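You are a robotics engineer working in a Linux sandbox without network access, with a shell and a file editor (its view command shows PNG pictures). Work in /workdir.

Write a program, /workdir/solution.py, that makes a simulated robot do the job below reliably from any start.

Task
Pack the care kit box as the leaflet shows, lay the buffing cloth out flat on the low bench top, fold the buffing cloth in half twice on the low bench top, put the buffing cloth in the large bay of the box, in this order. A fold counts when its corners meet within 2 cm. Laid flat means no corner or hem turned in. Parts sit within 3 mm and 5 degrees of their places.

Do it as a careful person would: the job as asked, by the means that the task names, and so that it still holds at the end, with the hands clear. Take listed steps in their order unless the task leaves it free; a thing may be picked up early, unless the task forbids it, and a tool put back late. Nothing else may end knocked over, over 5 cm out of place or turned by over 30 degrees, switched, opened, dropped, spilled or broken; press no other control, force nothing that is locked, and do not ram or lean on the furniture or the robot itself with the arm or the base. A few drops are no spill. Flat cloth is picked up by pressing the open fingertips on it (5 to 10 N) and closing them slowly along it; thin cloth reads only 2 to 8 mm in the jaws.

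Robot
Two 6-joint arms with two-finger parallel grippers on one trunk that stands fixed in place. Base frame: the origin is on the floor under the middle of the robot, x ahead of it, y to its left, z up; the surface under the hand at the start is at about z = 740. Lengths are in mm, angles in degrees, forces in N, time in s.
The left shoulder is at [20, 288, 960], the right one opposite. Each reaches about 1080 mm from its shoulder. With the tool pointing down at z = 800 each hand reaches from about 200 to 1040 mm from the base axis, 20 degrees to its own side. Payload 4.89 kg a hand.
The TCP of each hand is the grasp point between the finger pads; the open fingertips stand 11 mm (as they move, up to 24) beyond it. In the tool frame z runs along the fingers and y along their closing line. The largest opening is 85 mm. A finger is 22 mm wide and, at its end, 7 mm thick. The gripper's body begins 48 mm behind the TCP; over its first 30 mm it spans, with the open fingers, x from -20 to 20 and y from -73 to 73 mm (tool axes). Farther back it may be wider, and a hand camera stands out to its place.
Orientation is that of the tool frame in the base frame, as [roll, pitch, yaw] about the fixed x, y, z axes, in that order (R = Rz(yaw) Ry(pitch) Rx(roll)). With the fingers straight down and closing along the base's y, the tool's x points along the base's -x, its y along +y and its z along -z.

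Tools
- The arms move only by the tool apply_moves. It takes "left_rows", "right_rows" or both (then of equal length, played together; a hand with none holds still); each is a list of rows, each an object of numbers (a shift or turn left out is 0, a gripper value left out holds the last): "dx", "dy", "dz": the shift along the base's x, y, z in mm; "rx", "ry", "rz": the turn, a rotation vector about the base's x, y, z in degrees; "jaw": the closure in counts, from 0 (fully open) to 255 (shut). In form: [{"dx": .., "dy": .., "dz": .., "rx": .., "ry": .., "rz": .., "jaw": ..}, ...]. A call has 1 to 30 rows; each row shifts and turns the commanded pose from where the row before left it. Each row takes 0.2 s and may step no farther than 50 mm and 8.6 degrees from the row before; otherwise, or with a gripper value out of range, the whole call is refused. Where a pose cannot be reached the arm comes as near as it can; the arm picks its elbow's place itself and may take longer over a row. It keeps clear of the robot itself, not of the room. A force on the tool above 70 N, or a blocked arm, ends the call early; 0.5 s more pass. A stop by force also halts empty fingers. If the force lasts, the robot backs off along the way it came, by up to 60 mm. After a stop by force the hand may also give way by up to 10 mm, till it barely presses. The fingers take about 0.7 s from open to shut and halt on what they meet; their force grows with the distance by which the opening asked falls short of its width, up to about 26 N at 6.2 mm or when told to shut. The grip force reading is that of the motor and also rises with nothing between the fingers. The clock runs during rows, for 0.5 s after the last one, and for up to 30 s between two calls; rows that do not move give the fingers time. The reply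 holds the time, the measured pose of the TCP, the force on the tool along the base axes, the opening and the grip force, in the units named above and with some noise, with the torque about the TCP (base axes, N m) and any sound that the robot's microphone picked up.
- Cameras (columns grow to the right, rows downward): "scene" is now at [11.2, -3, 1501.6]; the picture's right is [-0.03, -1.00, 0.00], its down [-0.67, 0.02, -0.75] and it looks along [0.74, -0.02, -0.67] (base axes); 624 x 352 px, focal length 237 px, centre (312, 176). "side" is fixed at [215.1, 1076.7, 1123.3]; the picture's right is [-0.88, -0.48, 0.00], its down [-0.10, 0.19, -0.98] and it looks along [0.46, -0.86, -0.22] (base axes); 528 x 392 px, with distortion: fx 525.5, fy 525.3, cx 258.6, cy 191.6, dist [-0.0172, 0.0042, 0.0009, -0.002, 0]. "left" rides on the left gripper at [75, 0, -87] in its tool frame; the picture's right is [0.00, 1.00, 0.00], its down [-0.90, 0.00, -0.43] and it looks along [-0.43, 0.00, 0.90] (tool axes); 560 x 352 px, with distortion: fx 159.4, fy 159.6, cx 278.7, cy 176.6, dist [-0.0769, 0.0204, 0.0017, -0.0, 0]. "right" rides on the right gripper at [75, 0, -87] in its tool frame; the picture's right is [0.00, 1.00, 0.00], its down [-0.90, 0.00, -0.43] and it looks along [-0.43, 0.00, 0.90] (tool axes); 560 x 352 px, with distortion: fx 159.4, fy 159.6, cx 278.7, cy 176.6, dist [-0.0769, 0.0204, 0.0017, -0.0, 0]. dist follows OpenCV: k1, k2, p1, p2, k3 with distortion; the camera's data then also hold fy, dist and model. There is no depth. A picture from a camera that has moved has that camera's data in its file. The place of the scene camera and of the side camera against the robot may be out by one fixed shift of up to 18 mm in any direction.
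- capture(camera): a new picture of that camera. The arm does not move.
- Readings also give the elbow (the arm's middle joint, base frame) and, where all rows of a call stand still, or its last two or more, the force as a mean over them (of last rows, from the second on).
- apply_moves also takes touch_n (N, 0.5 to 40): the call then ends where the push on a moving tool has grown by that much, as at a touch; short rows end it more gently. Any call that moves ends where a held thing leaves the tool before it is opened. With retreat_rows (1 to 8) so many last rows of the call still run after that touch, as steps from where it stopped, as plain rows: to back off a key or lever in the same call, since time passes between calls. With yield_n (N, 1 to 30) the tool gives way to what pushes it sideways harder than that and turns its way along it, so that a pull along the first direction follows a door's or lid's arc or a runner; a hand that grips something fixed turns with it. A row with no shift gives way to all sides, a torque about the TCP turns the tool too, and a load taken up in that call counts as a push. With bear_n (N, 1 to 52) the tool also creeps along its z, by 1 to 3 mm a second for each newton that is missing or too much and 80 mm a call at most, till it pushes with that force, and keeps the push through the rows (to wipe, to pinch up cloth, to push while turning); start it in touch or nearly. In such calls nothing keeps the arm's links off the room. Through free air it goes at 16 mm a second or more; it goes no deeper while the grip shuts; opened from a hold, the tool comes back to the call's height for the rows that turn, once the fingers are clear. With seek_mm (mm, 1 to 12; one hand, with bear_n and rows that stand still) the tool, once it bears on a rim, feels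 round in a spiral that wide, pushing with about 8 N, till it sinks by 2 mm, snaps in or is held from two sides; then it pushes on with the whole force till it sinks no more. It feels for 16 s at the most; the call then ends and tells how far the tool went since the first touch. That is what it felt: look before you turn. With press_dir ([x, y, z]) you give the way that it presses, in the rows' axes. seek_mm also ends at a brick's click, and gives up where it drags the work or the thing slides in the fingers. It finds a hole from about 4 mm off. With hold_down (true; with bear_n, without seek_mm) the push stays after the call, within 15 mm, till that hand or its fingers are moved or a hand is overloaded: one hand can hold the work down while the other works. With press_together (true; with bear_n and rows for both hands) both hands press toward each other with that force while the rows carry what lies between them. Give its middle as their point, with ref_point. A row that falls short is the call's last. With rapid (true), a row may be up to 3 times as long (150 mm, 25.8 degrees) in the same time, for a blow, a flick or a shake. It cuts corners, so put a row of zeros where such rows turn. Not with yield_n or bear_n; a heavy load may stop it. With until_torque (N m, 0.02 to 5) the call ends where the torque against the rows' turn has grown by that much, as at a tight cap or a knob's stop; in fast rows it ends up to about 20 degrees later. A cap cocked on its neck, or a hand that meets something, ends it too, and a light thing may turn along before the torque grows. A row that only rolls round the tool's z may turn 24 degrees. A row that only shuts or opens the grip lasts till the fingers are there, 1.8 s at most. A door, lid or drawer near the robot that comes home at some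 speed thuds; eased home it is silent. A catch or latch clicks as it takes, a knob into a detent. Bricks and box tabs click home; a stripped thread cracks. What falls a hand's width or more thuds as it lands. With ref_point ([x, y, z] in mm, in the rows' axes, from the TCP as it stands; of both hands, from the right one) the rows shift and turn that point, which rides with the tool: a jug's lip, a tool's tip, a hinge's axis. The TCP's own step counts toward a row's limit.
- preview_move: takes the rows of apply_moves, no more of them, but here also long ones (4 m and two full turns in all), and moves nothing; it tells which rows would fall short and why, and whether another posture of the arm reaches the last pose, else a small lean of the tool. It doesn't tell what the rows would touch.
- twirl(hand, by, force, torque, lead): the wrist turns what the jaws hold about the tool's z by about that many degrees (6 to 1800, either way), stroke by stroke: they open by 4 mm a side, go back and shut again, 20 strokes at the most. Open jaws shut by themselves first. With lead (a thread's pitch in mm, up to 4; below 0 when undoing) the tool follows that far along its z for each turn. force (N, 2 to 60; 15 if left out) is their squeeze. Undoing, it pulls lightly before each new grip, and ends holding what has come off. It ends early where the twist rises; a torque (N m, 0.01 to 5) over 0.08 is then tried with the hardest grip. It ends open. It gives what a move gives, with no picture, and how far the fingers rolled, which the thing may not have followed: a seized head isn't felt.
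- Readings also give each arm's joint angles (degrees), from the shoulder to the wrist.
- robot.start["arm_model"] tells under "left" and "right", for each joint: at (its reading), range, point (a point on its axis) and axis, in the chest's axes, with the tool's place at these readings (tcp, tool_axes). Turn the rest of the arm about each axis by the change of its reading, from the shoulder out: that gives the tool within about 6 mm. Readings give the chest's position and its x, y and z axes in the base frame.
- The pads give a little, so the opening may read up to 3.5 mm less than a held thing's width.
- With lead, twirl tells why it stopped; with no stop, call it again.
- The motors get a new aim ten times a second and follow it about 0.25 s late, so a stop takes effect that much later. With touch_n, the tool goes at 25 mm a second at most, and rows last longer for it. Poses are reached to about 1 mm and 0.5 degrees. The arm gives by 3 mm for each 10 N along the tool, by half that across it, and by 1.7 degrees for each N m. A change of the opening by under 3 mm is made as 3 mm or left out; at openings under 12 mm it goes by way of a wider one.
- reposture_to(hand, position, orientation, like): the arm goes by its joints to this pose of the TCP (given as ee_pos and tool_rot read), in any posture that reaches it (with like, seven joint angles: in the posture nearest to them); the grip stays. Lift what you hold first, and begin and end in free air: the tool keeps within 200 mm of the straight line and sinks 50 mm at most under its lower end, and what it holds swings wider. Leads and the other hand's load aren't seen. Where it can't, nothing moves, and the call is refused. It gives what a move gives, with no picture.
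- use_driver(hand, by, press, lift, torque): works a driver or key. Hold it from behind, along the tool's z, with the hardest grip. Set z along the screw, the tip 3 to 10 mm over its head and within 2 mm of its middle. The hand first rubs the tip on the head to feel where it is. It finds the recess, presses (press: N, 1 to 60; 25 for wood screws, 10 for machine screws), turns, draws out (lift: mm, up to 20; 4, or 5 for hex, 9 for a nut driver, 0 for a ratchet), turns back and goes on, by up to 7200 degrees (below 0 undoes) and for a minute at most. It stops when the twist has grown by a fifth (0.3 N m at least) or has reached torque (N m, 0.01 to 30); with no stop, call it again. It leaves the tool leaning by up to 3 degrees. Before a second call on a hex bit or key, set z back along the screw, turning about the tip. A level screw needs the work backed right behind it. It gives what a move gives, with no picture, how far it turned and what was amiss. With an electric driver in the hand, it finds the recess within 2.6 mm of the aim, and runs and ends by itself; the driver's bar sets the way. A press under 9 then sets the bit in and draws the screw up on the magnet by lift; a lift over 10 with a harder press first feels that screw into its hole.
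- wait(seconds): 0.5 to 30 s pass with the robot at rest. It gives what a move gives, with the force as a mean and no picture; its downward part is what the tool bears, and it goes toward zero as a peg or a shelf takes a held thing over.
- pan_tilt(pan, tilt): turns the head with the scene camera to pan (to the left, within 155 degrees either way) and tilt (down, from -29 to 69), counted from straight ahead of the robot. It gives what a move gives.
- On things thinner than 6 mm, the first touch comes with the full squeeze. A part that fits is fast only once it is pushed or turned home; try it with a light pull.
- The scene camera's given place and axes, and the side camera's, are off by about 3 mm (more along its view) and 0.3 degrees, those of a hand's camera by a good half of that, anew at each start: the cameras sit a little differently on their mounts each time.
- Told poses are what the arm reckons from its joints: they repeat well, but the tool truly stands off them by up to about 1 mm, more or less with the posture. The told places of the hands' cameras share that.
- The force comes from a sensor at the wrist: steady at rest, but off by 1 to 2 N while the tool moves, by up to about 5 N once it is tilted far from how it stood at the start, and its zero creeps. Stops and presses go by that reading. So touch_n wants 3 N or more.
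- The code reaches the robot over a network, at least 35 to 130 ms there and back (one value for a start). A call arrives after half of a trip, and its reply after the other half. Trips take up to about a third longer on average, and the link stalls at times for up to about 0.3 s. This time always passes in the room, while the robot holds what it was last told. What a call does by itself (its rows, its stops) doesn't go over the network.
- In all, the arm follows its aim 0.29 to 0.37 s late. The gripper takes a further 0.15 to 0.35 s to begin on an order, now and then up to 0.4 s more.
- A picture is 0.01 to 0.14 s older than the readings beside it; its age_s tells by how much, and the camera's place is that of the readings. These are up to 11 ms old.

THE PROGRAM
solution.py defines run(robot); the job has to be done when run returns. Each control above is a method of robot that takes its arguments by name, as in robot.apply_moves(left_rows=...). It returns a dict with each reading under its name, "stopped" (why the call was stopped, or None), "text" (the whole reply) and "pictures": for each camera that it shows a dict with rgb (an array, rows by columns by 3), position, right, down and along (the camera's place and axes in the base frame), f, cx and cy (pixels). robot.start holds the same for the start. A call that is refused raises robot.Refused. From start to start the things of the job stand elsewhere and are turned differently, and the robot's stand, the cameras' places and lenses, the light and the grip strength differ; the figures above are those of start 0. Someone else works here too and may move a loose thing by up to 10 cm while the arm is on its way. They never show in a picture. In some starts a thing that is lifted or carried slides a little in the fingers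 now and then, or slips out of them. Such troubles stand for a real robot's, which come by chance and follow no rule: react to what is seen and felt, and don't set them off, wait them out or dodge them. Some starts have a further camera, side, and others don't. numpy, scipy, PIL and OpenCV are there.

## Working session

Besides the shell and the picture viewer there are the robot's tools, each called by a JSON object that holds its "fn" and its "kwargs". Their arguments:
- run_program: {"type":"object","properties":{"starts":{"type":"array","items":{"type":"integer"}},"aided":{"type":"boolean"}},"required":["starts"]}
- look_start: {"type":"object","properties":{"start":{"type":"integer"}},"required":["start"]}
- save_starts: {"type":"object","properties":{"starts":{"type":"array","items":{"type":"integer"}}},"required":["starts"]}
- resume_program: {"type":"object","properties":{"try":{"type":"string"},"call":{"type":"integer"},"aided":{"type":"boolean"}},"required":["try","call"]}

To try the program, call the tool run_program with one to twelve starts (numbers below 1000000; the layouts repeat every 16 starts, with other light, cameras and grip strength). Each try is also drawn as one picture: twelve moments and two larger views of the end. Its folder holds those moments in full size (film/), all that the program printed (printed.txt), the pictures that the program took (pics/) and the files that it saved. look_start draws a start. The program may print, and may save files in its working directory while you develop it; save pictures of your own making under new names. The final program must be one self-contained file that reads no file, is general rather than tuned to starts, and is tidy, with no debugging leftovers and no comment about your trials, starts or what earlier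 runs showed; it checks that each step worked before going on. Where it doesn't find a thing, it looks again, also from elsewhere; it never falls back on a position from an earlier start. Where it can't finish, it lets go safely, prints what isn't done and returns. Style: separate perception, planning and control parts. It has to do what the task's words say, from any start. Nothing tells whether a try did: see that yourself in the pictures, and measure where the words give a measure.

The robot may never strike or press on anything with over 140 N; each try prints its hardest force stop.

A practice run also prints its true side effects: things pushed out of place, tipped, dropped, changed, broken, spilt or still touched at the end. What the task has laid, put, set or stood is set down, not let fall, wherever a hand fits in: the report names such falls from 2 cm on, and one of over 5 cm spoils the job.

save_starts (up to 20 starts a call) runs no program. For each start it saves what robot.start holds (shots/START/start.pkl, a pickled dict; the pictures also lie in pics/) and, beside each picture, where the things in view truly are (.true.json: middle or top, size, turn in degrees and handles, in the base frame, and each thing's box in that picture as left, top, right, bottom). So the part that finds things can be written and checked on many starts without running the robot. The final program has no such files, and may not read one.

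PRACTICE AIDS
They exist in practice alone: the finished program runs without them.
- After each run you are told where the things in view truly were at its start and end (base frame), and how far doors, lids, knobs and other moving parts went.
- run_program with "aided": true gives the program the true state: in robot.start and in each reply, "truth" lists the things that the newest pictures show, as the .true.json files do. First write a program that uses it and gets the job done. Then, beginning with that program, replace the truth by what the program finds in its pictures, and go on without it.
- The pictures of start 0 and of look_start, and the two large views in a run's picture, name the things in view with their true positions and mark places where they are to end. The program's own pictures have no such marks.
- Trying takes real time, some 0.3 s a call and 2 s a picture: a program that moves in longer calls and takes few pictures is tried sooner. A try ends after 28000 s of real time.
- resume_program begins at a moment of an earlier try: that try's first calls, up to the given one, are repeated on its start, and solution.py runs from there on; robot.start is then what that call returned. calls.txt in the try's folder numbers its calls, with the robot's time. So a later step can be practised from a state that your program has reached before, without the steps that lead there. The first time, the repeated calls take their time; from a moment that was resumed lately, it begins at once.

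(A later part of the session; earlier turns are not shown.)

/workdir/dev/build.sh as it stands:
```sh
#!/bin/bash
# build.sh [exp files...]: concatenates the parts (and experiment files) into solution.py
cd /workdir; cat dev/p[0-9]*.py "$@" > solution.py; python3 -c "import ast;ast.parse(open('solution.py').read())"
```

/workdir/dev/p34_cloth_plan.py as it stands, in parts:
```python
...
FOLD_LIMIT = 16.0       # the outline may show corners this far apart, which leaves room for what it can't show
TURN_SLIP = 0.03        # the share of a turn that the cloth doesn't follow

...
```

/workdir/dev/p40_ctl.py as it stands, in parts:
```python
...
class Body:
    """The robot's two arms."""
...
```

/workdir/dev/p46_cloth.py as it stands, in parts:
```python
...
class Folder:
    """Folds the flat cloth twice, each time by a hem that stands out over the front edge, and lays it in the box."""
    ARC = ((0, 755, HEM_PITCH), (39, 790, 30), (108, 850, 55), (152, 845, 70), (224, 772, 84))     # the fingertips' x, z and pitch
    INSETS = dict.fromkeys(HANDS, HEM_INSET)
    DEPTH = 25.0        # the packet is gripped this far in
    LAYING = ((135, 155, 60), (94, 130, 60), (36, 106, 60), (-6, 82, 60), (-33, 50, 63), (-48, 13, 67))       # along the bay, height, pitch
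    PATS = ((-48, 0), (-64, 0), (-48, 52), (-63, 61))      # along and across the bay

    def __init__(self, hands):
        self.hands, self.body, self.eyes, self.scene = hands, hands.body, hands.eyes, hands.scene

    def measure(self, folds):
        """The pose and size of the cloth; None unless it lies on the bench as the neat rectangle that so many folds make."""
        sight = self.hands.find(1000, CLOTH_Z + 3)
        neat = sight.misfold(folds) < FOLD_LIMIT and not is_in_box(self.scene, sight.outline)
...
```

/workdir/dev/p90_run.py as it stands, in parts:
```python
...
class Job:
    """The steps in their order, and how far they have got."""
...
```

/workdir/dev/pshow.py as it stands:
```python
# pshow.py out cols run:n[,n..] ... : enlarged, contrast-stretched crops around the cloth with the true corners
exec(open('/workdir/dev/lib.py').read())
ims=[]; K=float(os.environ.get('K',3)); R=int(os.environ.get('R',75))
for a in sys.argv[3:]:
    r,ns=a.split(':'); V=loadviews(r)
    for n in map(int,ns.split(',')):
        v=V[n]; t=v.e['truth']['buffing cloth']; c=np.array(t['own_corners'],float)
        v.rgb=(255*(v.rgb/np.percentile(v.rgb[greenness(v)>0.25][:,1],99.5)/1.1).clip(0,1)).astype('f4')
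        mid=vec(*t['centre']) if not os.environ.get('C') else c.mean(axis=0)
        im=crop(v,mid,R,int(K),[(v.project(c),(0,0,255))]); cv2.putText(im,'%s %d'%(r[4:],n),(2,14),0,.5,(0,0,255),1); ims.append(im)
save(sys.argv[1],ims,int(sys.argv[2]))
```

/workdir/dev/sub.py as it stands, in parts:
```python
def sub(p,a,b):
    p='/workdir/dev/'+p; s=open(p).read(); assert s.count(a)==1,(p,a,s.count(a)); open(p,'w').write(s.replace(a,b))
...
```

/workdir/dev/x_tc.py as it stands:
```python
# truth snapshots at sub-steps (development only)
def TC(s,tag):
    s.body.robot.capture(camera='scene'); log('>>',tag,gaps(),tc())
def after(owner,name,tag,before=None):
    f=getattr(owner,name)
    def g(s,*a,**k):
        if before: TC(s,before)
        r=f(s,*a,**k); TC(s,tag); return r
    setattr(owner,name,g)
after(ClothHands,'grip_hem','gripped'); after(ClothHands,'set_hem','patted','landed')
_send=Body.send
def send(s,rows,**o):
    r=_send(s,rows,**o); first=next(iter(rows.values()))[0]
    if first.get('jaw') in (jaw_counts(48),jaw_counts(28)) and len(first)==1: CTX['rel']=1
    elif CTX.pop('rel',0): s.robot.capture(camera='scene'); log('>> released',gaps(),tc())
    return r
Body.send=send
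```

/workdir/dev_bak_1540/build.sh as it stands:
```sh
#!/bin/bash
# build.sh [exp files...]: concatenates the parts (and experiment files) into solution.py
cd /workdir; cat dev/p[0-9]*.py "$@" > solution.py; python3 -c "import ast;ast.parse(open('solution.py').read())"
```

View /workdir/runs/043_start10/film.png

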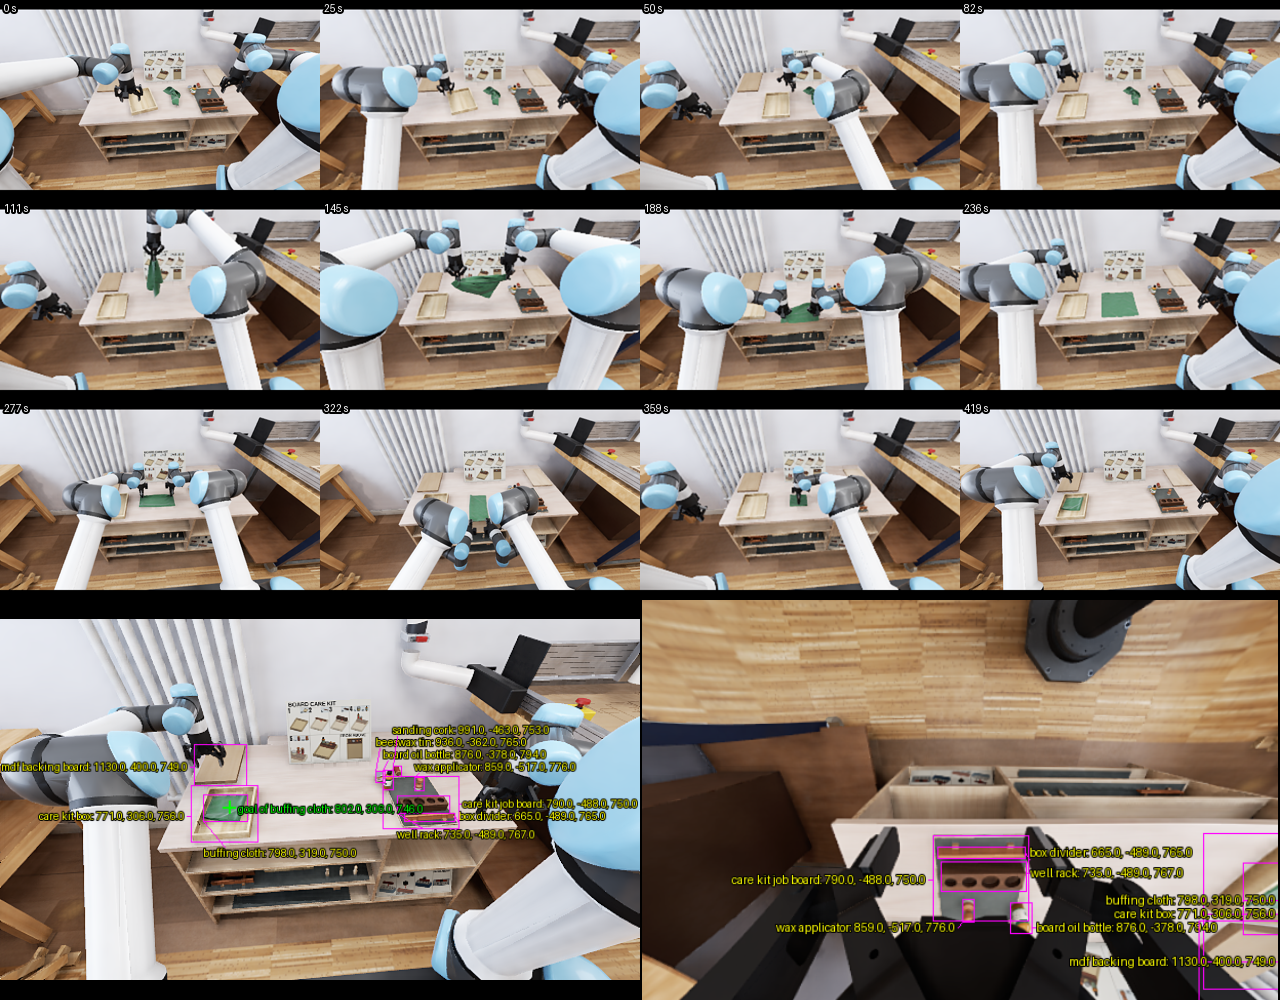

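```bash
cd /workdir; K=3 R=100 python3 dev/pshow.py o 2 043_start10:91,93; cat dev/p16_cloth.py
```

```text
# ======================================================================================
# Perception: the cloth
# ======================================================================================
CLOTH_SIDE = 290.0
FOLDED_SIDE = CLOTH_SIDE / 2
CLOTH_Z = BENCH_Z + 1.5


def greenness(view):
    return -view.tones[..., 1] - 0.5 * view.tones[..., 2]


def cloth_footprint(views, front):
    """Points of the bench that the cloth covers in all the views that show them."""
    grid = bench_grid(((front, -620), (front + 520, 260)), 6)
    seen, green = np.zeros((2, *grid.shape[:2]), int)
    for view in views:
        shown = view.sees(grid + 5 * Z)
        seen += shown
        green += shown & (view.lookup(greenness(view), view.project(grid + 5 * Z)) > 0.22)
    return grid[ndimage.binary_opening((seen > 0) & (green >= 0.7 * seen), np.ones((3, 3)))]


@dataclass
class Corner:
    p: np.ndarray
    out: np.ndarray     # along its diagonal, out of the cloth
    flaw: float         # 0 for a sharp right angle between straight edges; over 1 it hardly is a true corner


def fit_line(points):
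    """A point on the line through the points, its direction from the first to the last, and how far they stray from it."""
    middle = points.mean(axis=0)
    _, spread, axes = np.linalg.svd(points - middle, full_matrices=False)
    return middle, axes[0] * np.sign(axes[0] @ (points[-1] - points[0])), spread[1] / math.sqrt(len(points))


def crossing(first, second):
    """Where two level lines (point, direction) meet."""
    (p, d), (q, e) = first[:2], second[:2]
    return p + d * np.cross(q - p, e)[2] / np.cross(d, e)[2]


class Outline:
    """The outline of the cloth on a level, as far as all the views agree on it: points 1 mm apart, anticlockwise."""

    def __init__(self, views, region, z=CLOTH_Z):
        grid = bench_grid(region, 1.0, z)
        green = np.full(grid.shape[:2], np.inf)
        for view in views:
            pixels = view.project(grid)
            green = np.where(view.lookup(view.clear, pixels, False), np.minimum(green, view.sample(greenness(view), pixels)), green)
        covered = ndimage.binary_opening(np.isfinite(green) & (green > 0.19), np.ones((3, 3)))
        contours = cv2.findContours(covered.astype(np.uint8), cv2.RETR_EXTERNAL, cv2.CHAIN_APPROX_NONE)[0]
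        contour = max(contours, key=cv2.contourArea, default=None)
        self.area = 0.0 if contour is None else cv2.contourArea(contour) + len(contour) / 2
        self.points, self.sure, self.core = np.zeros((0, 3)), np.zeros(0, bool), None
        if self.area > 400:
            inside = cv2.drawContours(np.zeros(covered.shape, np.uint8), [contour], 0, 1, cv2.FILLED)
            self.core = grid.reshape(-1, 3)[cv2.distanceTransform(inside, cv2.DIST_L2, 5).argmax()]       # farthest from the outline
            cells = contour[:, 0, ::-1]
            cells = cells if cv2.contourArea(cells, oriented=True) > 0 else cells[::-1]
            points = ndimage.gaussian_filter1d(grid[tuple(cells.T)], 1.5, axis=0, mode="wrap")
            run = np.r_[0, np.cumsum(np.linalg.norm(np.diff(points, axis=0), axis=1))]
            picked = np.searchsorted(run, np.arange(0, run[-1], 1.0))
            self.points = points[picked]
            self.sure = ndimage.binary_erosion(np.isfinite(green), iterations=4)[tuple(cells[picked].T)]     # not cut off

    def __bool__(self):
        return len(self.points) > 80

    @property
    def middle(self):
        return (self.points.min(axis=0) + self.points.max(axis=0)) / 2

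    def _corner_at(self, index, length):
        spans = [(index + side * np.arange(7, length)) % len(self.points) for side in (1, -1)]
        lines = [fit_line(self.points[span]) for span in spans]
        angle = bearing(lines[1][1]) - bearing(lines[0][1])
        if not (self.sure[np.concatenate(spans)].all() and 45 < angle % 360 < 135):
            return None
        tip = crossing(*lines)
        blunt = max(norm(tip - self.points[index]) - 3, 0)
        flaw = norm([(angle % 360 - 90) / 18, lines[0][2] / 1.2, lines[1][2] / 1.2, blunt / 4])
        return Corner(tip, -unit(lines[0][1] + lines[1][1]), flaw)

    def corners(self, length=38):
        """The places where two edges, each about this long, meet at about a right angle; the truest first."""
        if not self:
            return []
        ahead, behind = (np.roll(self.points, -side * 14, axis=0) - self.points for side in (1, -1))
        sharpness = np.cross(ahead, behind)[:, 2] + (ahead * behind).sum(axis=1)
        peaks = np.flatnonzero((sharpness == ndimage.maximum_filter1d(sharpness, 25, mode="wrap")) & (sharpness > 0))
        found = [self._corner_at(index, length) for index in peaks]
        return sorted((corner for corner in found if corner), key=lambda corner: corner.flaw)

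    def corner_near(self, corner, reach, length=30):
        """The corner that is this one, seen again; or None."""
        alike = [c for c in self.corners(length) if norm((c.p - corner.p)[:2]) < reach and angle_between(c.out, corner.out) < 35]
        return alike[0] if alike else None

    def edge_end(self, corner, side):
        """The end of the nearly straight edge that leaves a corner anticlockwise (side 1) or clockwise (side -1)."""
        first = np.linalg.norm(self.points - corner.p, axis=1).argmin()
        run = self.points[(first + side * np.arange(len(self.points) // 2)) % len(self.points)] - corner.p
        straight = lambda last: np.abs(np.cross(unit(run[last]), run[:last])[:, 2]).max() < 13
        return corner.p + max((run[last] for last in range(5, len(run), 3) if straight(last)), key=norm, default=run[5])

    def sheet(self):
        """The four corners (near right, far right, far left, near left) of the four straight edges that fit the outline."""
        box = cv2.boxPoints(cv2.minAreaRect(self.points[:, :2].astype(np.float32)))
        corners = np.c_[box, np.full(4, self.points[0, 2])]
        corners = np.array(sorted(corners, key=lambda c: (bearing(c - corners.mean(axis=0)) + 180) % 360))
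        for _ in range(2):
            lines = []
            for a, b in zip(corners, np.roll(corners, -1, axis=0)):
                along, aside = (self.points - a) @ unit(b - a), np.cross(unit(b - a), self.points - a)[:, 2]
                on_it = (along > 8) & (along < norm(b - a) - 8) & (np.abs(aside) < 20)
                lines.append(fit_line(self.points[on_it]) if on_it.sum() > 30 else (a, unit(b - a)))
            corners = np.array([crossing(lines[i - 1], lines[i]) for i in range(4)])
        return corners

    def gaps(self, points):
        """How far these points are from the outline."""
        return spatial.cKDTree(self.points[:, :2]).query(np.asarray(points)[:, :2])[0]


class ClothSight:
    """What some views show of the cloth: its outline, and the corners that lie on the bench."""

    def __init__(self, views, region, z=CLOTH_Z):
        self.outline = Outline(views, region, z)
        singles, self.corners = [Outline([view], region, z) for view in views], []
        for corner in sorted((c for single in singles for c in single.corners()), key=lambda c: c.flaw):
            if all(norm(corner.p - known.p) > 20 for known in self.corners):
                seen = [single for view, single in zip(views, singles) if single and view.sees(corner.p + 6 * np.r_[np.eye(3), -np.eye(3)]).all()]
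                raised = max([single.gaps([corner.p])[0] for single in seen], default=0.0)
                self.corners.append(Corner(corner.p, corner.out, math.hypot(corner.flaw, max(raised - 3, 0) / 6)))
        self.corners.sort(key=lambda c: c.flaw)

    def openness(self):
        return self.outline.area / CLOTH_SIDE ** 2

    def unevenness(self):
        """By how many mm the outline fails to be the whole square; a turned-in corner or hem makes it large."""
        corners = self.outline.sheet()
        ends = np.roll(corners, -1, axis=0)
        rim = np.concatenate([np.linspace(a, b, 40) for a, b in zip(corners, ends)])
        short = CLOTH_SIDE - np.linalg.norm(ends - corners, axis=1)
        return float(max(self.outline.gaps(rim).max(), short.max() / 2))

    def misfold(self, folds):
        """About how far apart the corners are, at most, of cloth that should be folded in half so many times."""
        corners = self.outline.sheet()
        sides = np.sort(np.linalg.norm(np.roll(corners, -1, axis=0) - corners, axis=1))
        halved = sides[:2 * folds] - FOLDED_SIDE
        whole = abs(sides[2:].mean() - CLOTH_SIDE) if folds == 1 else 0.0
        outside = np.max([np.cross(self.outline.points - a, unit(b - a))[:, 2] for a, b in zip(corners, np.roll(corners, -1, axis=0))])
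        return float(max(2 * halved.max(), -0.7 * halved.min(), whole, 1.5 * outside))
```

View /tmp/o.png

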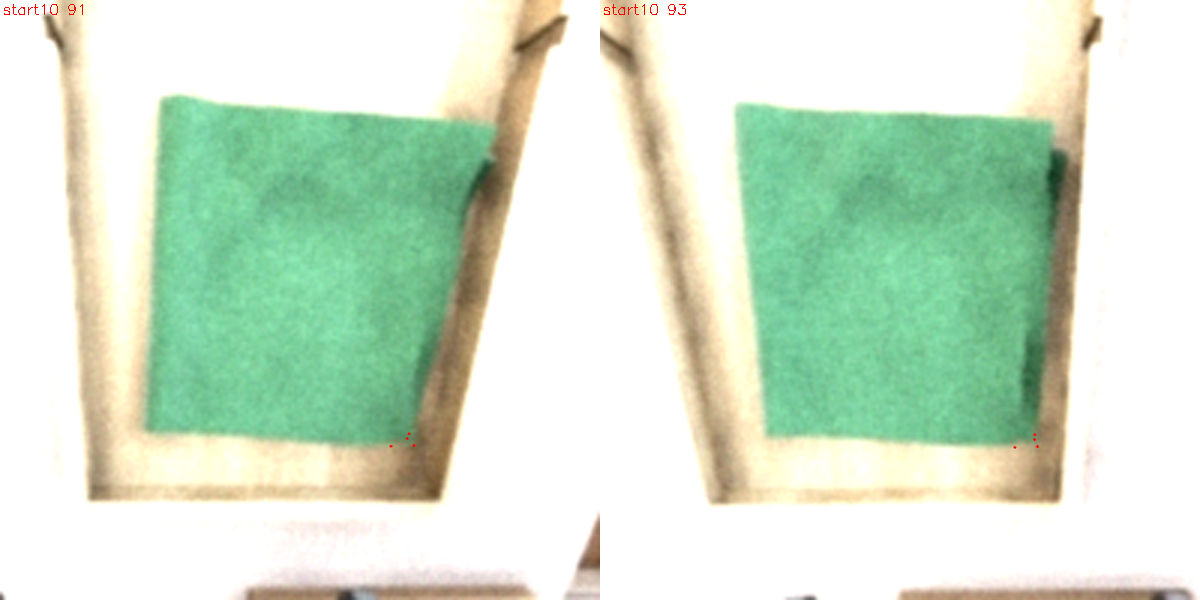

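```bash
cd /workdir; grep -E '^(>>|misfold)' runs/043_start10/log.txt | sed -E 's/GAPS \[[^]]*\]//' | cut -c1-150; sed -n 1,177p dev/p05_shapes.py
```

```text
>> gripped  TRUE [885 95 741] [593 88 748] [586 -189 750] [879 -191 743] top 750 open 0.97
>> landed  TRUE [893 94 741] [856 93 769] [852 -182 775] [879 -191 743] top 775 open 0.50
>> released  TRUE [893 94 741] [884 91 742] [883 -188 746] [879 -191 742] top 753 open 0.50
>> patted  TRUE [893 94 741] [884 91 742] [881 -191 741] [879 -192 741] top 753 open 0.50
misfold 1 8.9  TRUE [893 94 741] [884 91 742] [881 -191 741] [879 -192 741] top 753 open 0.50 (0.0s)
>> gripped  TRUE [880 -133 741] [875 -125 742] [589 -120 749] [594 -122 747] top 753 open 0.50
>> landed  TRUE [888 -136 741] [884 -129 742] [853 -133 772] [852 -135 769] top 772 open 0.26
>> released  TRUE [887 -136 741] [884 -129 742] [884 -134 749] [878 -135 749] top 760 open 0.26
>> patted  TRUE [887 -136 741] [884 -129 742] [885 -134 748] [879 -135 748] top 756 open 0.26
misfold 2 4.3  TRUE [887 -136 741] [884 -129 742] [885 -134 748] [879 -135 748] top 756 open 0.26 (0.0s)
>> gripped  TRUE [587 75 738] [591 69 740] [589 75 747] [595 75 747] top 755 open 0.25
>> released  TRUE [867 388 747] [864 387 748] [870 388 755] [871 376 752] top 768 open 0.25
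misfold 2 3.0  TRUE [868 387 747] [865 387 748] [870 388 754] [871 376 752] top 771 open 0.26 (0.0s)


# ======================================================================================
# The things of the job: their shapes and colours, about their middles, z up
# ======================================================================================
BENCH_Z = 740.0


def block_distance(points, half):
    q = np.abs(points) - half
    return np.linalg.norm(np.maximum(q, 0), axis=-1) + np.minimum(q.max(axis=-1), 0)


def spaced(low, high, step):
    """The middles of equal pieces, about step long, of a range."""
    count = max(round((high - low) / step), 1)
    return low + (np.arange(count) + 0.5) * (high - low) / count


def line_pieces(a, b, step=9.0):
    """A straight edge cut into pieces of three points each."""
    shares = spaced(0, 1, step / norm(b - a))
    return a + (shares[:, None] + vec(-1, 0, 1) / (3 * len(shares)))[..., None] * (b - a)


def ring_pieces(centre, radius):
    angles = spaced(0, 2 * np.pi, min(6 / radius, 0.5))
    angles = angles[:, None] + vec(-1, 0, 1) * 2 * np.pi / (3 * len(angles))
    return centre + radius * np.stack([np.cos(angles), np.sin(angles), 0 * angles], axis=-1)


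def outline_pieces(half, z):
    corners = [vec(sx * half[0], sy * half[1], z) for sx, sy in ((1, 1), (-1, 1), (-1, -1), (1, -1))]
    return [line_pieces(a + 2 * unit(b - a), b - 2 * unit(b - a)) for a, b in zip(corners, np.roll(corners, 1, axis=0))]


class Shape:
    """A solid with points all over its surface (skin), their normals and the names of their colours."""
    GRAIN = 4.0

    def __init__(self, name, size, patches):
        self.name, self.size = name, vec(*size)
        self.skin, self.normals, self.colours = (np.array(column) for column in zip(*patches))
        self.height = self.size[2]


class Slab(Shape):
    """A block, perhaps with a bay (size) or round wells (x, radius) sunk into its top."""

    def __init__(self, name, size, colour, depth=0.0, bay=None, wells=(), lining=None):
        self.half, self.depth, self.bay, self.wells = vec(*size) / 2, depth, bay, wells
        patches = []
        for axis, sign in itertools.product(range(3), (1, -1)):
            spans = [[sign * h] if i == axis else spaced(-h, h, self.GRAIN) for i, h in enumerate(self.half)]
            points = np.array(list(itertools.product(*spans)))
            open_top = self.hollow_distance(points) < 0
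            patches += [(p, sign * np.eye(3)[axis], lining if hollow else colour) for p, hollow in zip(points, open_top)]
        super().__init__(name, size, patches)
        top = self.half[2]
        pieces = outline_pieces(self.half, top) + outline_pieces(self.half, -top)
        pieces += [ring_pieces(vec(x, 0, top), radius) for x, radius in wells]
        if bay:
            pieces += outline_pieces(vec(*bay) / 2, top)
        else:
            corners = [self.half * vec(sx, sy, 0) for sx in (1, -1) for sy in (1, -1)]
            pieces += [line_pieces(c - 0.85 * top * Z, c + 0.85 * top * Z) for c in corners]
        self.pieces = np.concatenate(pieces)

    def hollow_distance(self, points):
        sideways = np.full(points.shape[:-1], np.inf)
        if self.bay:
            sideways = block_distance(points[..., :2], vec(*self.bay) / 2)
        for x, radius in self.wells:
            sideways = np.minimum(sideways, np.hypot(points[..., 0] - x, points[..., 1]) - radius)
        return np.maximum(sideways, self.half[2] - self.depth - points[..., 2])

    def distance(self, points):
        return np.maximum(block_distance(points, self.half), -self.hollow_distance(points))

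    def edges(self, eye):
        return self.pieces


class Turned(Shape):
    """A round part, given from its foot up by bands: (height at the band's top, radius there, colour)."""

    def __init__(self, name, bands, lid):
        height = bands[-1][0]
        self.levels = vec(0, *[band[0] for band in bands]) - height / 2
        self.radii = vec(bands[0][1], *[band[1] for band in bands])
        self.radius = self.radii.max()
        colours = [band[2] for band in bands]
        around = lambda radius: [heading(a) for a in spaced(0, 360, math.degrees(self.GRAIN / radius))]
        patches = []
        for z in spaced(-height / 2, height / 2, self.GRAIN / 2):
            band, radius = np.searchsorted(self.levels, z) - 1, self.radius_at(z)
            slope = np.diff(self.radii)[band] / np.diff(self.levels)[band]
            patches += [(radius * d + z * Z, unit(d - slope * Z), colours[band]) for d in around(radius)]
        for end, sign, colour in ((0, -1, colours[0]), (-1, 1, lid)):
            for radius in spaced(0, self.radii[end], self.GRAIN / 2):
                patches += [(radius * d + self.levels[end] * Z, sign * Z, colour) for d in around(radius)]
        super().__init__(name, (2 * self.radius, 2 * self.radius, height), patches)
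        marked = [i for i, pair in enumerate(zip([None] + colours, colours + [None])) if pair[0] != pair[1]]
        self.rings = np.concatenate([ring_pieces(self.levels[i] * Z, self.radii[i]) for i in marked])

    def radius_at(self, z):
        return np.interp(z, self.levels, self.radii)

    def distance(self, points):
        z = points[..., 2]
        return np.maximum(np.hypot(points[..., 0], points[..., 1]) - self.radius_at(z), np.abs(z) - self.height / 2)

    def edges(self, eye):
        """The rings between its colours, and its outline as seen from the eye."""
        pieces = [self.rings]
        for (z0, z1), (r0, r1) in zip(itertools.pairwise(self.levels), itertools.pairwise(self.radii)):
            cosine = (r0 + (r1 - r0) * (eye[2] - z0) / (z1 - z0)) / max(norm(eye[:2]), 1e-6)
            if abs(cosine) < 0.9 and z1 - z0 > 4:
                for side in (1, -1):
                    d = heading(bearing(eye) + side * math.degrees(math.acos(cosine)))
                    pieces.append(line_pieces(r0 * d + z0 * Z, r1 * d + z1 * Z, 6))
        return np.concatenate(pieces)


class Assembly:
    """Solids (shape, pose within the whole) that move as one."""

    def __init__(self, members):
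        self.members = members

    def distance(self, points):
        return np.min([shape.distance(pose.to_local(points)) for shape, pose in self.members], axis=0)

    def edges(self, eye):
        return np.concatenate([pose.to_world(shape.edges(pose.to_local(eye))) for shape, pose in self.members])


BOTTLE = Turned("bottle", [(18, 18, "amber"), (20.7, 18, "green"), (48.8, 18, "white"), (57, 18, "green"),
                           (61.5, 18, "amber"), (74.5, 9.6, "amber"), (90, 9.6, "black")], "black")
TIN = Turned("tin", [(7.8, 20, "metal"), (10, 20, "yellow"), (26.5, 20, "white"), (31.7, 20, "yellow"),
                     (40, 20, "metal")], "lid")
APPLICATOR = Turned("applicator", [(8.5, 16, "white"), (17.5, 16, "beech"), (24.5, 8, "beech"), (29.5, 8, "beech"),
                                   (37, 13, "beech"), (51, 13, "beech"), (54, 10, "beech")], "beech")
CORK = Turned("cork", [(6, 13, "tan"), (49, 13, "red"), (55, 13, "tan")], "tan")
WELLS = {BOTTLE: -68.5, TIN: -18.3, APPLICATOR: 29.8, CORK: 72.3}       # along the rack, in the leaflet's order
RACK_BRIDGE = 8.0                                                        # where its top is solid near its middle
PLAY = 0.5
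RACK = Slab("rack", (189, 52, 36), "walnut", 14, wells=[(x, part.radius + PLAY) for part, x in WELLS.items()], lining="well")
DIVIDER = Slab("divider", (197, 8, 26), "cherry")
BOX = Slab("box", (208, 270, 32), "birch", 26, bay=(190, 252), lining="birch")
BOARD = Slab("job board", (220, 310, 9), "slate")
HOLDER = Slab("holder", (15, 29, 11), "birch")
HOLDERS = (vec(-59.5, 125, 10), vec(59.5, 125, 10))                      # on the board
PARTS = (DIVIDER, RACK, *WELLS)
SLOTS_Y, SMALL_BAY_Y, LARGE_BAY_Y = 68.0, 99.0, -31.0                   # along the box
CAMERA = vec(75, 0, -87)                                                 # in the tool frame
WRIST = vec(0, 0, -242)
HAND_CORNERS = np.array([(x, side * y, z) for side in (1, -1) for x, y, z in
                         ((11, 30, 24), (-11, 30, 24), (20, 73, -50), (-20, 73, -50), (98, 24, -79), (-45, 45, -130))], float)


def fingertip(opening):
    """How far the fingertips stand beyond the TCP."""
    return float(np.interp(opening, (0, 20, 40, 56, 65, 85), (24, 23.8, 22.4, 19.7, 17.5, 11)))


def gripper_distance(points, opening, with_camera=True):
    """Distance of points (tool frame) from the gripper."""
    x, y, z = np.abs(points[..., 0]), np.abs(points[..., 1]), points[..., 2]
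    tip, pad = fingertip(opening), opening / 2
    outer = np.interp(z, (-62, tip - 46, tip - 38, tip - 7, tip - 5), (62 + opening / 8, pad + 31, pad + 13, pad + 13, pad + 7))
    inner = np.interp(z, (-49, -48, tip - 45), (-50, max(pad - 14, 0), pad))
    thick = np.interp(z, (-95, -75, tip - 58, tip - 50, tip - 37), (40, 22, 20, 14, 11))
    distance = np.max([x - thick, 0.8 * (y - outer), inner - y, z - tip], axis=0)
    if with_camera:
        distance = np.minimum(distance, block_distance(points - vec(62, 0, -103), vec(36, 24, 24)))
    return distance
```

```bash
cd /workdir; cat dev/p32_plan.py dev/p20_scene.py
```

```text
# ======================================================================================
# Planning: where to look from, how to hold a part and where to set it down
# ======================================================================================
CLEAR_Z = 900.0         # a TCP this high passes over everything on the bench
APPROACH = 30.0         # the last stretch to and from a part runs along the fingers
BOX_OPENING = 36.0      # of the fingers that take the box by a wall
PACKING_Y = 90.0        # the box stands here to be packed,
ASIDE_Y = 305.0         # and here while the cloth is worked


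def viewpoint(arm, now, eye, target, yaws=range(-180, 180, 30)):
    """A reachable tool pose that puts the hand's camera near eye, with target in the clear part of its picture."""
    outward, options = unit(at_height(eye - arm.base, 0)), []
    for drawn_in, lean, yaw in itertools.product((0, 25, 50, 90, 140), (0, 10, 20, 30), yaws):
        R, place = tool_down(eye, yaw, lean * outward).R, eye - drawn_in * outward
        p = place - R @ CAMERA
        p[2] = max(p[2], CLEAR_Z - 10 + 55 * abs(R[2, 1]))
        x, y, z = (target - p) @ R - CAMERA
        ahead, aside = math.degrees(math.atan2(-x, z)), math.degrees(math.atan2(y, z))
        cost = drawn_in / 15 + lean / 10 + ((ahead - 3) / 14) ** 2 + (aside / 45) ** 2
        options.append((cost + norm(turn_of(R @ now.R.T)) / 70 + abs(yaw) / 200, Pose(p, R)))
    for _, pose in sorted(options, key=lambda option: option[0]):
        if arm.reaches(pose):
            return pose
    raise Failed("a place can't be looked at")


@dataclass(eq=False)
class Hold:
    """A way to hold a part."""
    tool: Pose          # in the part's frame
    width: float
    cost: float


def hold_at(point, pointing, closing, width, cost, inset=6.0):
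    """The hold that has a point of the part between the pads, inset short of the fingertips."""
    R = frame_from(vec(*pointing), closing)
    return Hold(Pose(vec(*point) - (fingertip(width) - inset) * R[:, 2], R), width, cost)


def slanted(degrees):
    return math.sin(math.radians(degrees)), 0, -math.cos(math.radians(degrees))


GRIP_LEVELS = {BOTTLE: (46, 54), TIN: (32,), APPLICATOR: (43,), CORK: (39, 45)}     # above the foot, from above
UPEND_LEVELS = {BOTTLE: (46, 36), TIN: (22,), APPLICATOR: (44,), CORK: (30, 38, 24)}


def round_holds(part, slants, levels):
    """Holds across a round part, the fingers slanting from its axis."""
    holds = []
    for (number, slant), (rank, level) in itertools.product(enumerate(slants), enumerate(levels)):
        z = level - part.height / 2
        radius = float(part.radius_at(z))
        insets = (6.0,) if abs(slant) < 45 else (radius - 3, radius - 7, radius - 9)
        holds += [hold_at((0, 0, z), slanted(slant), Y, 2 * radius, 0.3 * (number + rank + i), inset) for i, inset in enumerate(insets)]
    return holds


def top_holds(part, exact):
    """Holds on a standing part that leave its foot free; exact keeps to those that are good for fitting it in."""
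    if part in WELLS:
        return round_holds(part, (0, 12, -12, 24, -24) if exact else (0, 12, -12, 24, -24, 36, -36), GRIP_LEVELS[part])
    offsets = (0, 14, -14) if exact else (0, 14, -14, 36, -36) + ((80, -80) if part is DIVIDER else ())
    slants = (0,) if exact else (0, 12, -12, 24, -24)
    depths = (18, 12, 8) if part is DIVIDER else (14, 9)
    return [hold_at((offset, 0, part.half[2] - depth + 6), slanted(slant), side * Y, part.size[1], abs(offset) / 30 + 0.4 * rank)
            for offset in offsets for slant in slants for rank, depth in enumerate(depths) for side in (1, -1)]


def flat_holds(part):
    """Holds near one end of a slab that lies on its side, across its height."""
    return [hold_at((offset, part.half[1] * up - up * depth, 0), (0, -up, 0), side * Z, part.height, abs(abs(offset) - 62) / 30 + 0.5 * rank, 0)
            for offset in (62, -62, 80, -80, 40, -40) for rank, depth in enumerate((7.5, 6, 4.5)) for up in (1, -1) for side in (1, -1)]


def alike(part, pose):
    """The poses in which a part, turned about its z, fills the same room."""
    step = 10 if part in WELLS else 180 if part is DIVIDER else 360
    return [pose @ level_pose((0, 0, 0), spin) for spin in range(0, 360, step)]


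def way_in(tool, height):
    """From over a place down to the tool pose there."""
    near = tool.backed(APPROACH)
    return [Pose(at_height(near.p, max(height, near.p[2])), tool.R), near, tool]


class Surroundings:
    """What a hand has to keep off near one place."""

    def __init__(self, scene, middle, part):
        self.ground, self.things = scene.obstacles(middle, without=part)

    def room(self, tool, opening, more=()):
        """The least gap between the gripper and a thing, or -1 if it comes too near the ground."""
        gaps = []
        for points in (self.ground, np.concatenate([self.things, *more])):
            local = tool.to_local(points)
            local = local[(local[:, 2] < 36) & (np.abs(local[:, 1]) < 85) & (local[:, 0] > -55) & (local[:, 0] < 110)]
            gaps.append(gripper_distance(local, opening).min(initial=12.0))
        return float(gaps[1]) if gaps[0] > 0.8 else -1.0

    def is_open(self, tool, opening, own):
        """Whether the open gripper gets to a tool pose past everything, the part's own surface included."""
        near = tool.backed(APPROACH)
        poses = [tool.backed(d) for d in (0, 10, 20, 30)] + [near.raised(h) for h in (20, 40, 70)]
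        return all(self.room(pose, opening, [own]) > 1.5 for pose in poses)


def can_work_at(arm, scene, tool):
    """Whether the arm gets down to a tool pose, with its wrist clear of the bench and the things on it."""
    if not arm.reaches(*way_in(tool, CLEAR_Z)):
        return False
    wrists = [*arm.forward(arm.solve(tool))[1][3:5], tool.to_world(WRIST)]
    return all(p[0] < scene.front - 75 or p[2] > CLEAR_Z + 30 or p[2] > scene.skyline(p, p, 75) + 65 for p in wrists)


def awkwardness(tool):
    return angle_between(tool.R[:, 2], -Z) / 25 + abs(bearing(-tool.R[:, 0])) / 180


@dataclass
class Pick:
    hold: Hold
    tool: Pose
    opening: float
    goal: Pose = None       # where the part is to go


def picks(arm, scene, part, holds):
    """The reachable and free ways to take a part in one of these holds, the best first."""
    pose = scene.places[part]
    near, own = Surroundings(scene, pose.p, part), pose.to_world(part.skin)
    stances = alike(part, pose) if part in WELLS else [pose]
    options = [(hold.cost + awkwardness(tool), hold, tool) for hold in holds for tool in (s @ hold.tool for s in stances) if tool.R[2, 2] < -0.4]
    queue = [(cost, number, hold, tool, None) for number, (cost, hold, tool) in enumerate(options)]
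    heapq.heapify(queue)
    while queue:
        cost, number, hold, tool, opening = heapq.heappop(queue)
        if opening is None:
            if near.room(tool, hold.width) > 1.5 and can_work_at(arm, scene, tool):
                for spare in (20, 13, 8):
                    gap = min(near.room(tool, hold.width + spare), spare / 2)
                    if gap > 1.5:
                        heapq.heappush(queue, (cost + 12 / min(gap, 9), number + spare / 100, hold, tool, hold.width + spare))
        elif near.is_open(tool, opening, own):
            yield Pick(hold, tool, opening)


def placing(arm, scene, part, hold, goals, lifted=0.0):
    """The best of the goals (or a pose alike) to which the hand can bring a part in this hold, or None."""
    for goal in goals:
        near = Surroundings(scene, goal.p, part)
        stances = [s for s in alike(part, goal) if (s @ hold.tool).R[2, 2] < -0.3]
        for stance in sorted(stances, key=lambda s: placing_cost(s @ hold.tool, lifted)):
            tool = (stance @ hold.tool).raised(lifted)
            if near.room(tool, hold.width + 10) > 1.0 and arm.reaches(tool.raised(100)) and can_work_at(arm, scene, tool):
                return stance
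    return None


def placing_cost(tool, into_rack):
    """Over the rack the fingers close across it, so that the camera looks along its wells."""
    return awkwardness(tool) + (3 * abs(tool.R[1, 1]) if into_rack else 0)


def free_spots(scene, part, rotations):
    """Poses with these rotations in which a part has room around it on the bare bench, the handiest first."""
    handy = vec(scene.front + 70, -110, BENCH_Z)
    ground, things = scene.obstacles(handy, without=part, reach=450)
    taken = spatial.cKDTree(np.concatenate([ground[ground[:, 2] > BENCH_Z + 1], things])[:, :2])
    options = []
    for R in rotations:
        outline = part.skin[::25] @ R.T
        for spot in bench_grid(((scene.front + 30, -520), (scene.front + 290, 60)), 20).reshape(-1, 3):
            gap = min(taken.query((spot + outline)[:, :2])[0].min(), spot[0] + outline[:, 0].min() - scene.front + 15)
            if gap > 25:
                options.append((norm(spot - handy) + 4 * max(60 - gap, 0), Pose(spot - lowest_z(part, np.zeros(3), R) * Z, R)))
    return [pose for _, pose in sorted(options, key=lambda option: option[0])[:8]]


def standing_spots(scene, part):
    return free_spots(scene, part, [np.eye(3)] if part in WELLS else [turn(yaw * Z) for yaw in (90, 45, 135, 0)])


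def plan_move(arm, scene, part, may_fit):
    """The next thing to do with a part, as ("fit" | "set" | "hand over", Pick): fit it in if it stands level,
    else stand it up in a free spot, else lay it there in a way from which it can be stood up."""
    tilt, plans = tilt_of(scene.places[part]), []
    if may_fit and tilt < 3.5:
        plans.append(("fit", top_holds(part, True), lambda: [scene.seat(part)], 8.0))
    if tilt < 50:
        plans.append(("set", top_holds(part, False), lambda: standing_spots(scene, part), 0.0))
    elif part in WELLS:
        lying = [turn(yaw * Z) @ turn(90 * Y) for yaw in (0, 180)]
        plans.append(("set", round_holds(part, (-60, -68), UPEND_LEVELS[part]), lambda: standing_spots(scene, part), 0.0))
        plans.append(("set", round_holds(part, (90, -90, 75, -75, 105, -105, 120, 60), UPEND_LEVELS[part]), lambda: free_spots(scene, part, lying), 0.0))
    else:
        plans.append(("hand over", flat_holds(part), None, 0.0))
    for kind, holds, find_goals, lifted in plans:
        goals, tried = find_goals and find_goals(), {}
        for pick in picks(arm, scene, part, holds):
            if kind == "hand over":
                return kind, pick
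            if pick.hold not in tried:
                tried[pick.hold] = placing(arm, scene, part, pick.hold, goals, lifted)
            pick.goal = tried[pick.hold]
            if pick.goal is not None:
                return kind, pick
    raise Failed(f"there is no way to take hold of the {part.name}")


def plan_carry(arm, scene, joints, start, goal, load):
    """Tool poses that take a load (points in the tool frame) low over the things on the bench, the joints turning evenly."""
    last, shares = arm.solve(goal), np.linspace(0, 1, 7)
    poses = [start.toward(goal, share) for share in shares]
    if last is not None:
        poses[1:-1] = [Pose(pose.p, arm.forward(joints + share * (last - joints))[0].R) for pose, share in zip(poses[1:-1], shares[1:-1])]
    hang = max(-(np.concatenate([load, HAND_CORNERS]) @ pose.R[2]).min() for pose in poses)
    height, path = scene.skyline(start.p, goal.p) + 22 + hang, []
    for pose in poses:
        high, inward = pose.raised(max(height - pose.p[2], 0)), unit(at_height(arm.base - pose.p, 0))
        path.append(next(filter(arm.reaches, (high.shifted(way * inward) for way in range(0, 160, 15))), high))
    return path + [goal]


def plan_handover(scene, part, hold):
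    """The part's pose in the air between the hands, and the left hand's hold on it. The hands meet in a V."""
    right = tool_down((scene.front + 130, -110, 845), 0, 45 * Y)
    pose = right @ hold.tool.inverse()
    top = 1 if pose.R[1, 2] > 0 else -1
    offset = -math.copysign(min(120 - abs(hold.tool.p[0]), 60), hold.tool.p[0])
    closing = pose.R.T @ tool_down(pose.p, 0, -45 * Y).R[:, 1]
    return pose, hold_at((offset, 0, top * (part.half[2] - 10)), (0, 0, -top), closing, part.size[1], 0)


def box_goal(scene, y):
    """The box near the front edge, its small bay toward the robot."""
    return level_pose((scene.front + 160, y, BENCH_Z + BOX.half[2]), 90)


def is_at_work(scene, y, leeway=1.0):
    box = scene.places[BOX]
    return norm(box.p - box_goal(scene, y).p) < 15 * leeway and abs(wrap(bearing(box.R[:, 0]) - 90)) < 4 * leeway


def plan_box_drag(arm, scene, goal):
    """Tool poses that take the box by a wall and slide it to the goal, turning it where the bench is free."""
    box = scene.places[BOX]
    yaw, swing = bearing(box.R[:, 0]), wrap(bearing(goal.R[:, 0]) - bearing(box.R[:, 0]))
    path = [box]
    if abs(swing) > 12:
        spot = vec(scene.front + 170, 270, box.p[2])
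        path += [level_pose(spot, yaw + share * swing) for share in np.linspace(0, 1, 2 + int(abs(swing) / 25))]
    path.append(goal)
    wall, depth = (BOX.half[:2] + vec(*BOX.bay) / 2) / 2, BOX.half[2] + 4
    grips = [((side * wall[0], 0, depth), yaw) for side in (1, -1) for yaw in (90, -90)]
    grips += [((0, side * wall[1], depth), yaw) for side in ((-1,) if scene.packed else (-1, 1)) for yaw in (0, 180)]
    near, options = Surroundings(scene, box.p, None), []
    for point, yaw in grips:
        tools = [pose @ tool_down(point, yaw) for pose in path]
        joints = [arm.solve(tool) for tool in [tools[0].raised(70), *tools, tools[-1].raised(70)]]
        if all(j is not None for j in joints) and np.abs(np.diff([j[5] for j in joints])).max() < 90:
            pull = unit(path[1].p - box.p) @ unit(at_height(tools[0].p - box.p, 0))
            cramped = near.room(tools[0], BOX_OPENING) < 4
            options.append((max(abs(j[5]) for j in joints) / 180 - pull + 5 * cramped, tools))
    if not options:
        raise Failed("the box can't be reached")
    return min(options, key=lambda option: option[0])[1]


# ======================================================================================
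# Perception: what is known of the bench
# ======================================================================================
def level_pose(p, yaw):
    return Pose(np.asarray(p, float), turn(yaw * Z))


def on_bench(box):
    return level_pose(at_height(box.p, BENCH_Z + BOX.half[2]), bearing(box.R[:, 0]))


def tilt_of(pose):
    return angle_between(pose.R[:, 2], Z)


def plain_pose(shape, pose):
    """Of the poses in which a symmetrical part looks the same, the one that is most nearly upright."""
    R = pose.R
    if shape is DIVIDER and (R[2, 2] if abs(R[2, 2]) > 0.7 else R[2, 1]) < 0 or shape is CORK and R[2, 2] < 0:
        R = R @ turn(180 * X)
    if isinstance(shape, Turned):
        R = frame_from(R[:, 2], np.cross(Z, R[:, 2]) if tilt_of(Pose(pose.p, R)) % 175 > 5 else Y)
    return Pose(pose.p, R)


def around(p, distance):
    return p[:2] - distance, p[:2] + distance


class Scene:
    """The last known places of the rigid things, the cloth's footprint and the bench's front edge."""

    def __init__(self):
        self.front = None
        self.places = {}
        self.packed = []
        self.cloth = np.zeros((0, 3))

    def solids(self, without=None):
        return [(shape, pose) for shape, pose in self.places.items() if shape not in (without, BOARD)]

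    def seat(self, part):
        """Where a part belongs."""
        if part in WELLS:
            return self.places[RACK] @ Pose(vec(WELLS[part], 0, RACK.half[2] - RACK.depth + part.height / 2), np.eye(3))
        along = SLOTS_Y if part is DIVIDER else SMALL_BAY_Y
        return self.places[BOX] @ level_pose((0, along, BOX.half[2] - BOX.depth + part.height / 2), 0)

    def put_box(self, pose):
        """Notes the box's place; what is packed goes with it."""
        for part in self.packed:
            self.places[part] = pose @ self.places[BOX].inverse() @ self.places[part]
        self.places[BOX] = pose

    def refit_box(self, views, guess, others=()):
        """Fits the box, with what is packed in it, near a guess; tells whether it is there."""
        guess = on_bench(guess)
        inside = [(part, self.places[BOX].inverse() @ self.places[part]) for part in self.packed]
        whole = Assembly([(BOX, level_pose((0, 0, 0), 0))] + [(part, pose) for part, pose in inside if part not in WELLS])
        others = [(part, guess @ pose) for part, pose in inside if part in WELLS] + list(others)
        fit = best_fit(whole, views, guess, (7, 7, 0.15 if all(v.calibrated for v in views) else 2, 0.05, 0.05, 2), others, guess.R)
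        if fit.support < 0.6 or fit.count < 40:
            return False
        self.put_box(fit.pose)
        return True

    def find_box(self, views, region, others=()):
        """Looks for the box within region; which way round it lies is taken from its last place."""
        rim = find_dark_rectangle(views, BOX.bay, BENCH_Z + BOX.height, region)
        if rim is None:
            return False
        last = bearing(self.places[BOX].R[:, 0]) if BOX in self.places else 0.0
        return self.refit_box(views, level_pose(rim.p, last + wrap(bearing(rim.R[:, 0]) - last, 180)), others)

    def orient_box(self, views):
        """Tells the empty box's ends apart by its slots."""
        ways = [self.places[BOX], self.places[BOX] @ level_pose((0, 0, 0), 180)]
        darkness = [slot_darkness(views, way) for way in ways]
        self.places[BOX] = ways[int(np.argmax(darkness))]
        return abs(darkness[0] - darkness[1]) > 0.08

    def find_board(self, views, region):
        top = find_dark_rectangle(views, BOARD.size[:2] - 4, BENCH_Z + BOARD.height, region)
        if top is not None:
            self.places[BOARD] = level_pose(top.p - BOARD.half[2] * Z, 90 + wrap(bearing(top.R[:, 0]) - 90, 180))

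    def refit_part(self, part, views, guesses):
        """Fits a part near the best of some guesses, either way round, level or tilted; tells whether it is there."""
        others = self.solids(without=part)
        ways = [np.eye(3)] + {TIN: [turn(180 * X)], RACK: [turn(180 * Z)]}.get(part, [])

        def rated(fitter, guess, level):
            tip = 0.5 if level else 6
            fit = fitter(part, views, settled(part, guess) if level else guess, (3, 3, 3, tip, tip, 6), others)
            match = colour_match(part, views, fit.pose, others)
            return 0.5 * match + 2 * fit.support + 0.1 * level, match, level, fit

        rough = [rated(fit_edges, Pose(guess.p, guess.R @ R), level) for guess in guesses for R in ways for level in (False, True)]
        fine = [rated(best_fit, fit.pose, level) for _, _, level, fit in sorted(rough, key=lambda entry: -entry[0])[:3]]
        rating, match, _, fit = max(fine, key=lambda entry: entry[0])
        self.last = match, fit.support, fit.count
        if rating < 1.45 or match < -0.1 or fit.support < 0.5 or fit.count < 35:
            return False
        self.places[part] = plain_pose(part, fit.pose)
        return True

    def find_part(self, part, views, region):
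        (x0, y0), high = region
        guesses = search(part, views, ((max(x0, self.front - 15), y0), high), self.solids(without=part))
        if part in self.places:
            guesses.append(self.places[part])
        if region[1][1] > self.places[BOX].p[1] - BOX.half[0] and (part not in WELLS or RACK in self.packed):
            guesses.append(self.seat(part))
        return self.refit_part(part, views, guesses)

    def has_gone(self, part, views):
        """Whether the views show that a part is no longer at its last place."""
        return colour_match(part, views, self.places[part], self.solids(without=part), unseen=1.0) < -0.2

    def obstacles(self, middle, without=None, reach=220.0):
        """Points on all that stands near a place, and the room that a hand has to leave to each."""
        floor = bench_grid(around(middle, reach), 5).reshape(-1, 3)
        ground = [floor[floor[:, 0] > self.front - 3]]
        things = [self.cloth + height * Z for height in (3, 15, 30, 42)]
        for shape, pose in self.places.items():
            if shape is BOARD:
                ground.append(pose.to_world(BOARD.skin[BOARD.normals[:, 2] >= 0]))
                things += [pose.to_world(HOLDER.skin + holder) for holder in HOLDERS]
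            elif shape is BOX:
                things.append(pose.to_world(BOX.skin[(BOX.hollow_distance(BOX.skin) > 0) & (BOX.normals[:, 2] >= 0)]))
            elif shape is not without:
                things.append(pose.to_world(shape.skin))
        near = lambda points: points[(np.abs(points[:, :2] - middle[:2]) < reach).all(axis=1)]
        return near(np.concatenate(ground)), near(np.concatenate(things))

    def skyline(self, a, b, width=110.0):
        """The height of the tallest thing near the way from a to b."""
        _, things = self.obstacles((a + b) / 2, reach=norm(b - a) / 2 + width)
        way = (b - a)[:2]
        shares = np.clip((things[:, :2] - a[:2]) @ way / max(way @ way, 1.0), 0, 1)
        near = np.linalg.norm(things[:, :2] - a[:2] - shares[:, None] * way, axis=1) < width
        return float(things[near, 2].max(initial=BENCH_Z + BOARD.height))
```

```bash
cd /workdir; grep -E '^(get_ready|pack |pack_box|next_cloth_step|spread|work_cloth)' runs/042_start6/log.txt runs/042_start10/log.txt | cut -c1-110 | head -30
cat > /tmp/ed.py <<'EOF'
from sub import *
sub('p46_cloth.py','((135, 155, 60), (94, 130, 60), (36, 106, 60), (-6, 82, 60), (-33, 50, 63), (-48, 13, 67))','((135, 155, 60), (94, 130, 60), (39, 106, 60), (-1, 82, 60), (-27, 50, 63), (-41, 13, 67))')
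sub('p46_cloth.py','PATS = ((-48, 0), (-64, 0), (-48, 52), (-63, 61))','PATS = ((-44, 0), (-61, 0), (-44, 50), (-60, 60), (-44, -50), (-60, -60))')
sub('p34_cloth_plan.py','TURN_SLIP = 0.03 ','TURN_SLIP = 0.015')
EOF
cd dev; cat sub.py; python3 - < /tmp/ed.py; grep -n "TURN_SLIP =" p34*
```

```text
runs/042_start6/log.txt:get_ready t=76 (35.0s)
runs/042_start6/log.txt:pack divider DONE t=178 (8.7s)
runs/042_start6/log.txt:pack rack DONE t=229 (7.1s)
runs/042_start6/log.txt:pack bottle DONE t=337 (31.9s)
runs/042_start6/log.txt:pack tin DONE t=448 (26.2s)
runs/042_start6/log.txt:pack applicator DONE t=514 (6.9s)
runs/042_start6/log.txt:pack cork DONE t=566 (5.3s)
runs/042_start6/log.txt:pack_box t=572 (87.5s)
runs/042_start6/log.txt:spread FLAT t=816 (4.6s)
runs/042_start6/log.txt:next_cloth_step t=858 (5.0s)
runs/042_start6/log.txt:next_cloth_step t=910 (1.2s)
runs/042_start6/log.txt:spread FLAT t=1154 (4.9s)
runs/042_start6/log.txt:next_cloth_step t=1196 (6.2s)
runs/042_start6/log.txt:next_cloth_step t=1247 (1.2s)
runs/042_start6/log.txt:next_cloth_step t=1314 (1.5s)
runs/042_start6/log.txt:work_cloth t=1314 (16.1s)
runs/042_start6/log.txt:pack_box t=1320 (1.0s)
runs/042_start10/log.txt:get_ready t=73 (37.1s)
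runs/042_start10/log.txt:pack divider DONE t=151 (4.7s)
runs/042_start10/log.txt:pack rack DONE t=201 (7.4s)
runs/042_start10/log.txt:pack bottle DONE t=246 (6.3s)
runs/042_start10/log.txt:pack tin DONE t=319 (11.6s)
runs/042_start10/log.txt:pack applicator DONE t=359 (4.4s)
runs/042_start10/log.txt:pack cork DONE t=437 (7.9s)
runs/042_start10/log.txt:pack_box t=443 (43.6s)
runs/042_start10/log.txt:spread FLAT t=632 (3.1s)
runs/042_start10/log.txt:next_cloth_step t=674 (3.6s)
runs/042_start10/log.txt:next_cloth_step t=725 (1.2s)
def sub(p,a,b):
    p='/workdir/dev/'+p; s=open(p).read(); assert s.count(a)==1,(p,a,s.count(a)); open(p,'w').write(s.replace(a,b))
def between(p,a,b,new):
    p='/workdir/dev/'+p; s=open(p).read(); i=s.index(a); j=s.index(b,i) if b else len(s); open(p,'w').write(s[:i]+new+s[j:])
13:TURN_SLIP = 0.015       # the share of a turn that the cloth doesn't follow
```

```bash
cd /workdir; cat > dev/x_short.py <<'EOF'
# development limits
_send0=Body.send
def _limited(s,rows,**o):
    t=s.reading['time_s']
    if t>LIM['t'] and not LIM.get('hit'):
        LIM['hit']=1; raise RuntimeError('DEV LIMIT t=%.0f'%t)
    return _send0(s,rows,**o)
LIM={'t':850}
Body.send=_limited
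_work=Job.work_cloth
def _work_cloth(s):
    LIM['t']=s.body.reading['time_s']+600; _work(s); LIM['t']+=100
Job.work_cloth=_work_cloth
EOF
dev/build.sh dev/x_short.py dev/x_dbg.py dev/x_clog.py dev/x_tc.py
```

```text
(no output)
```

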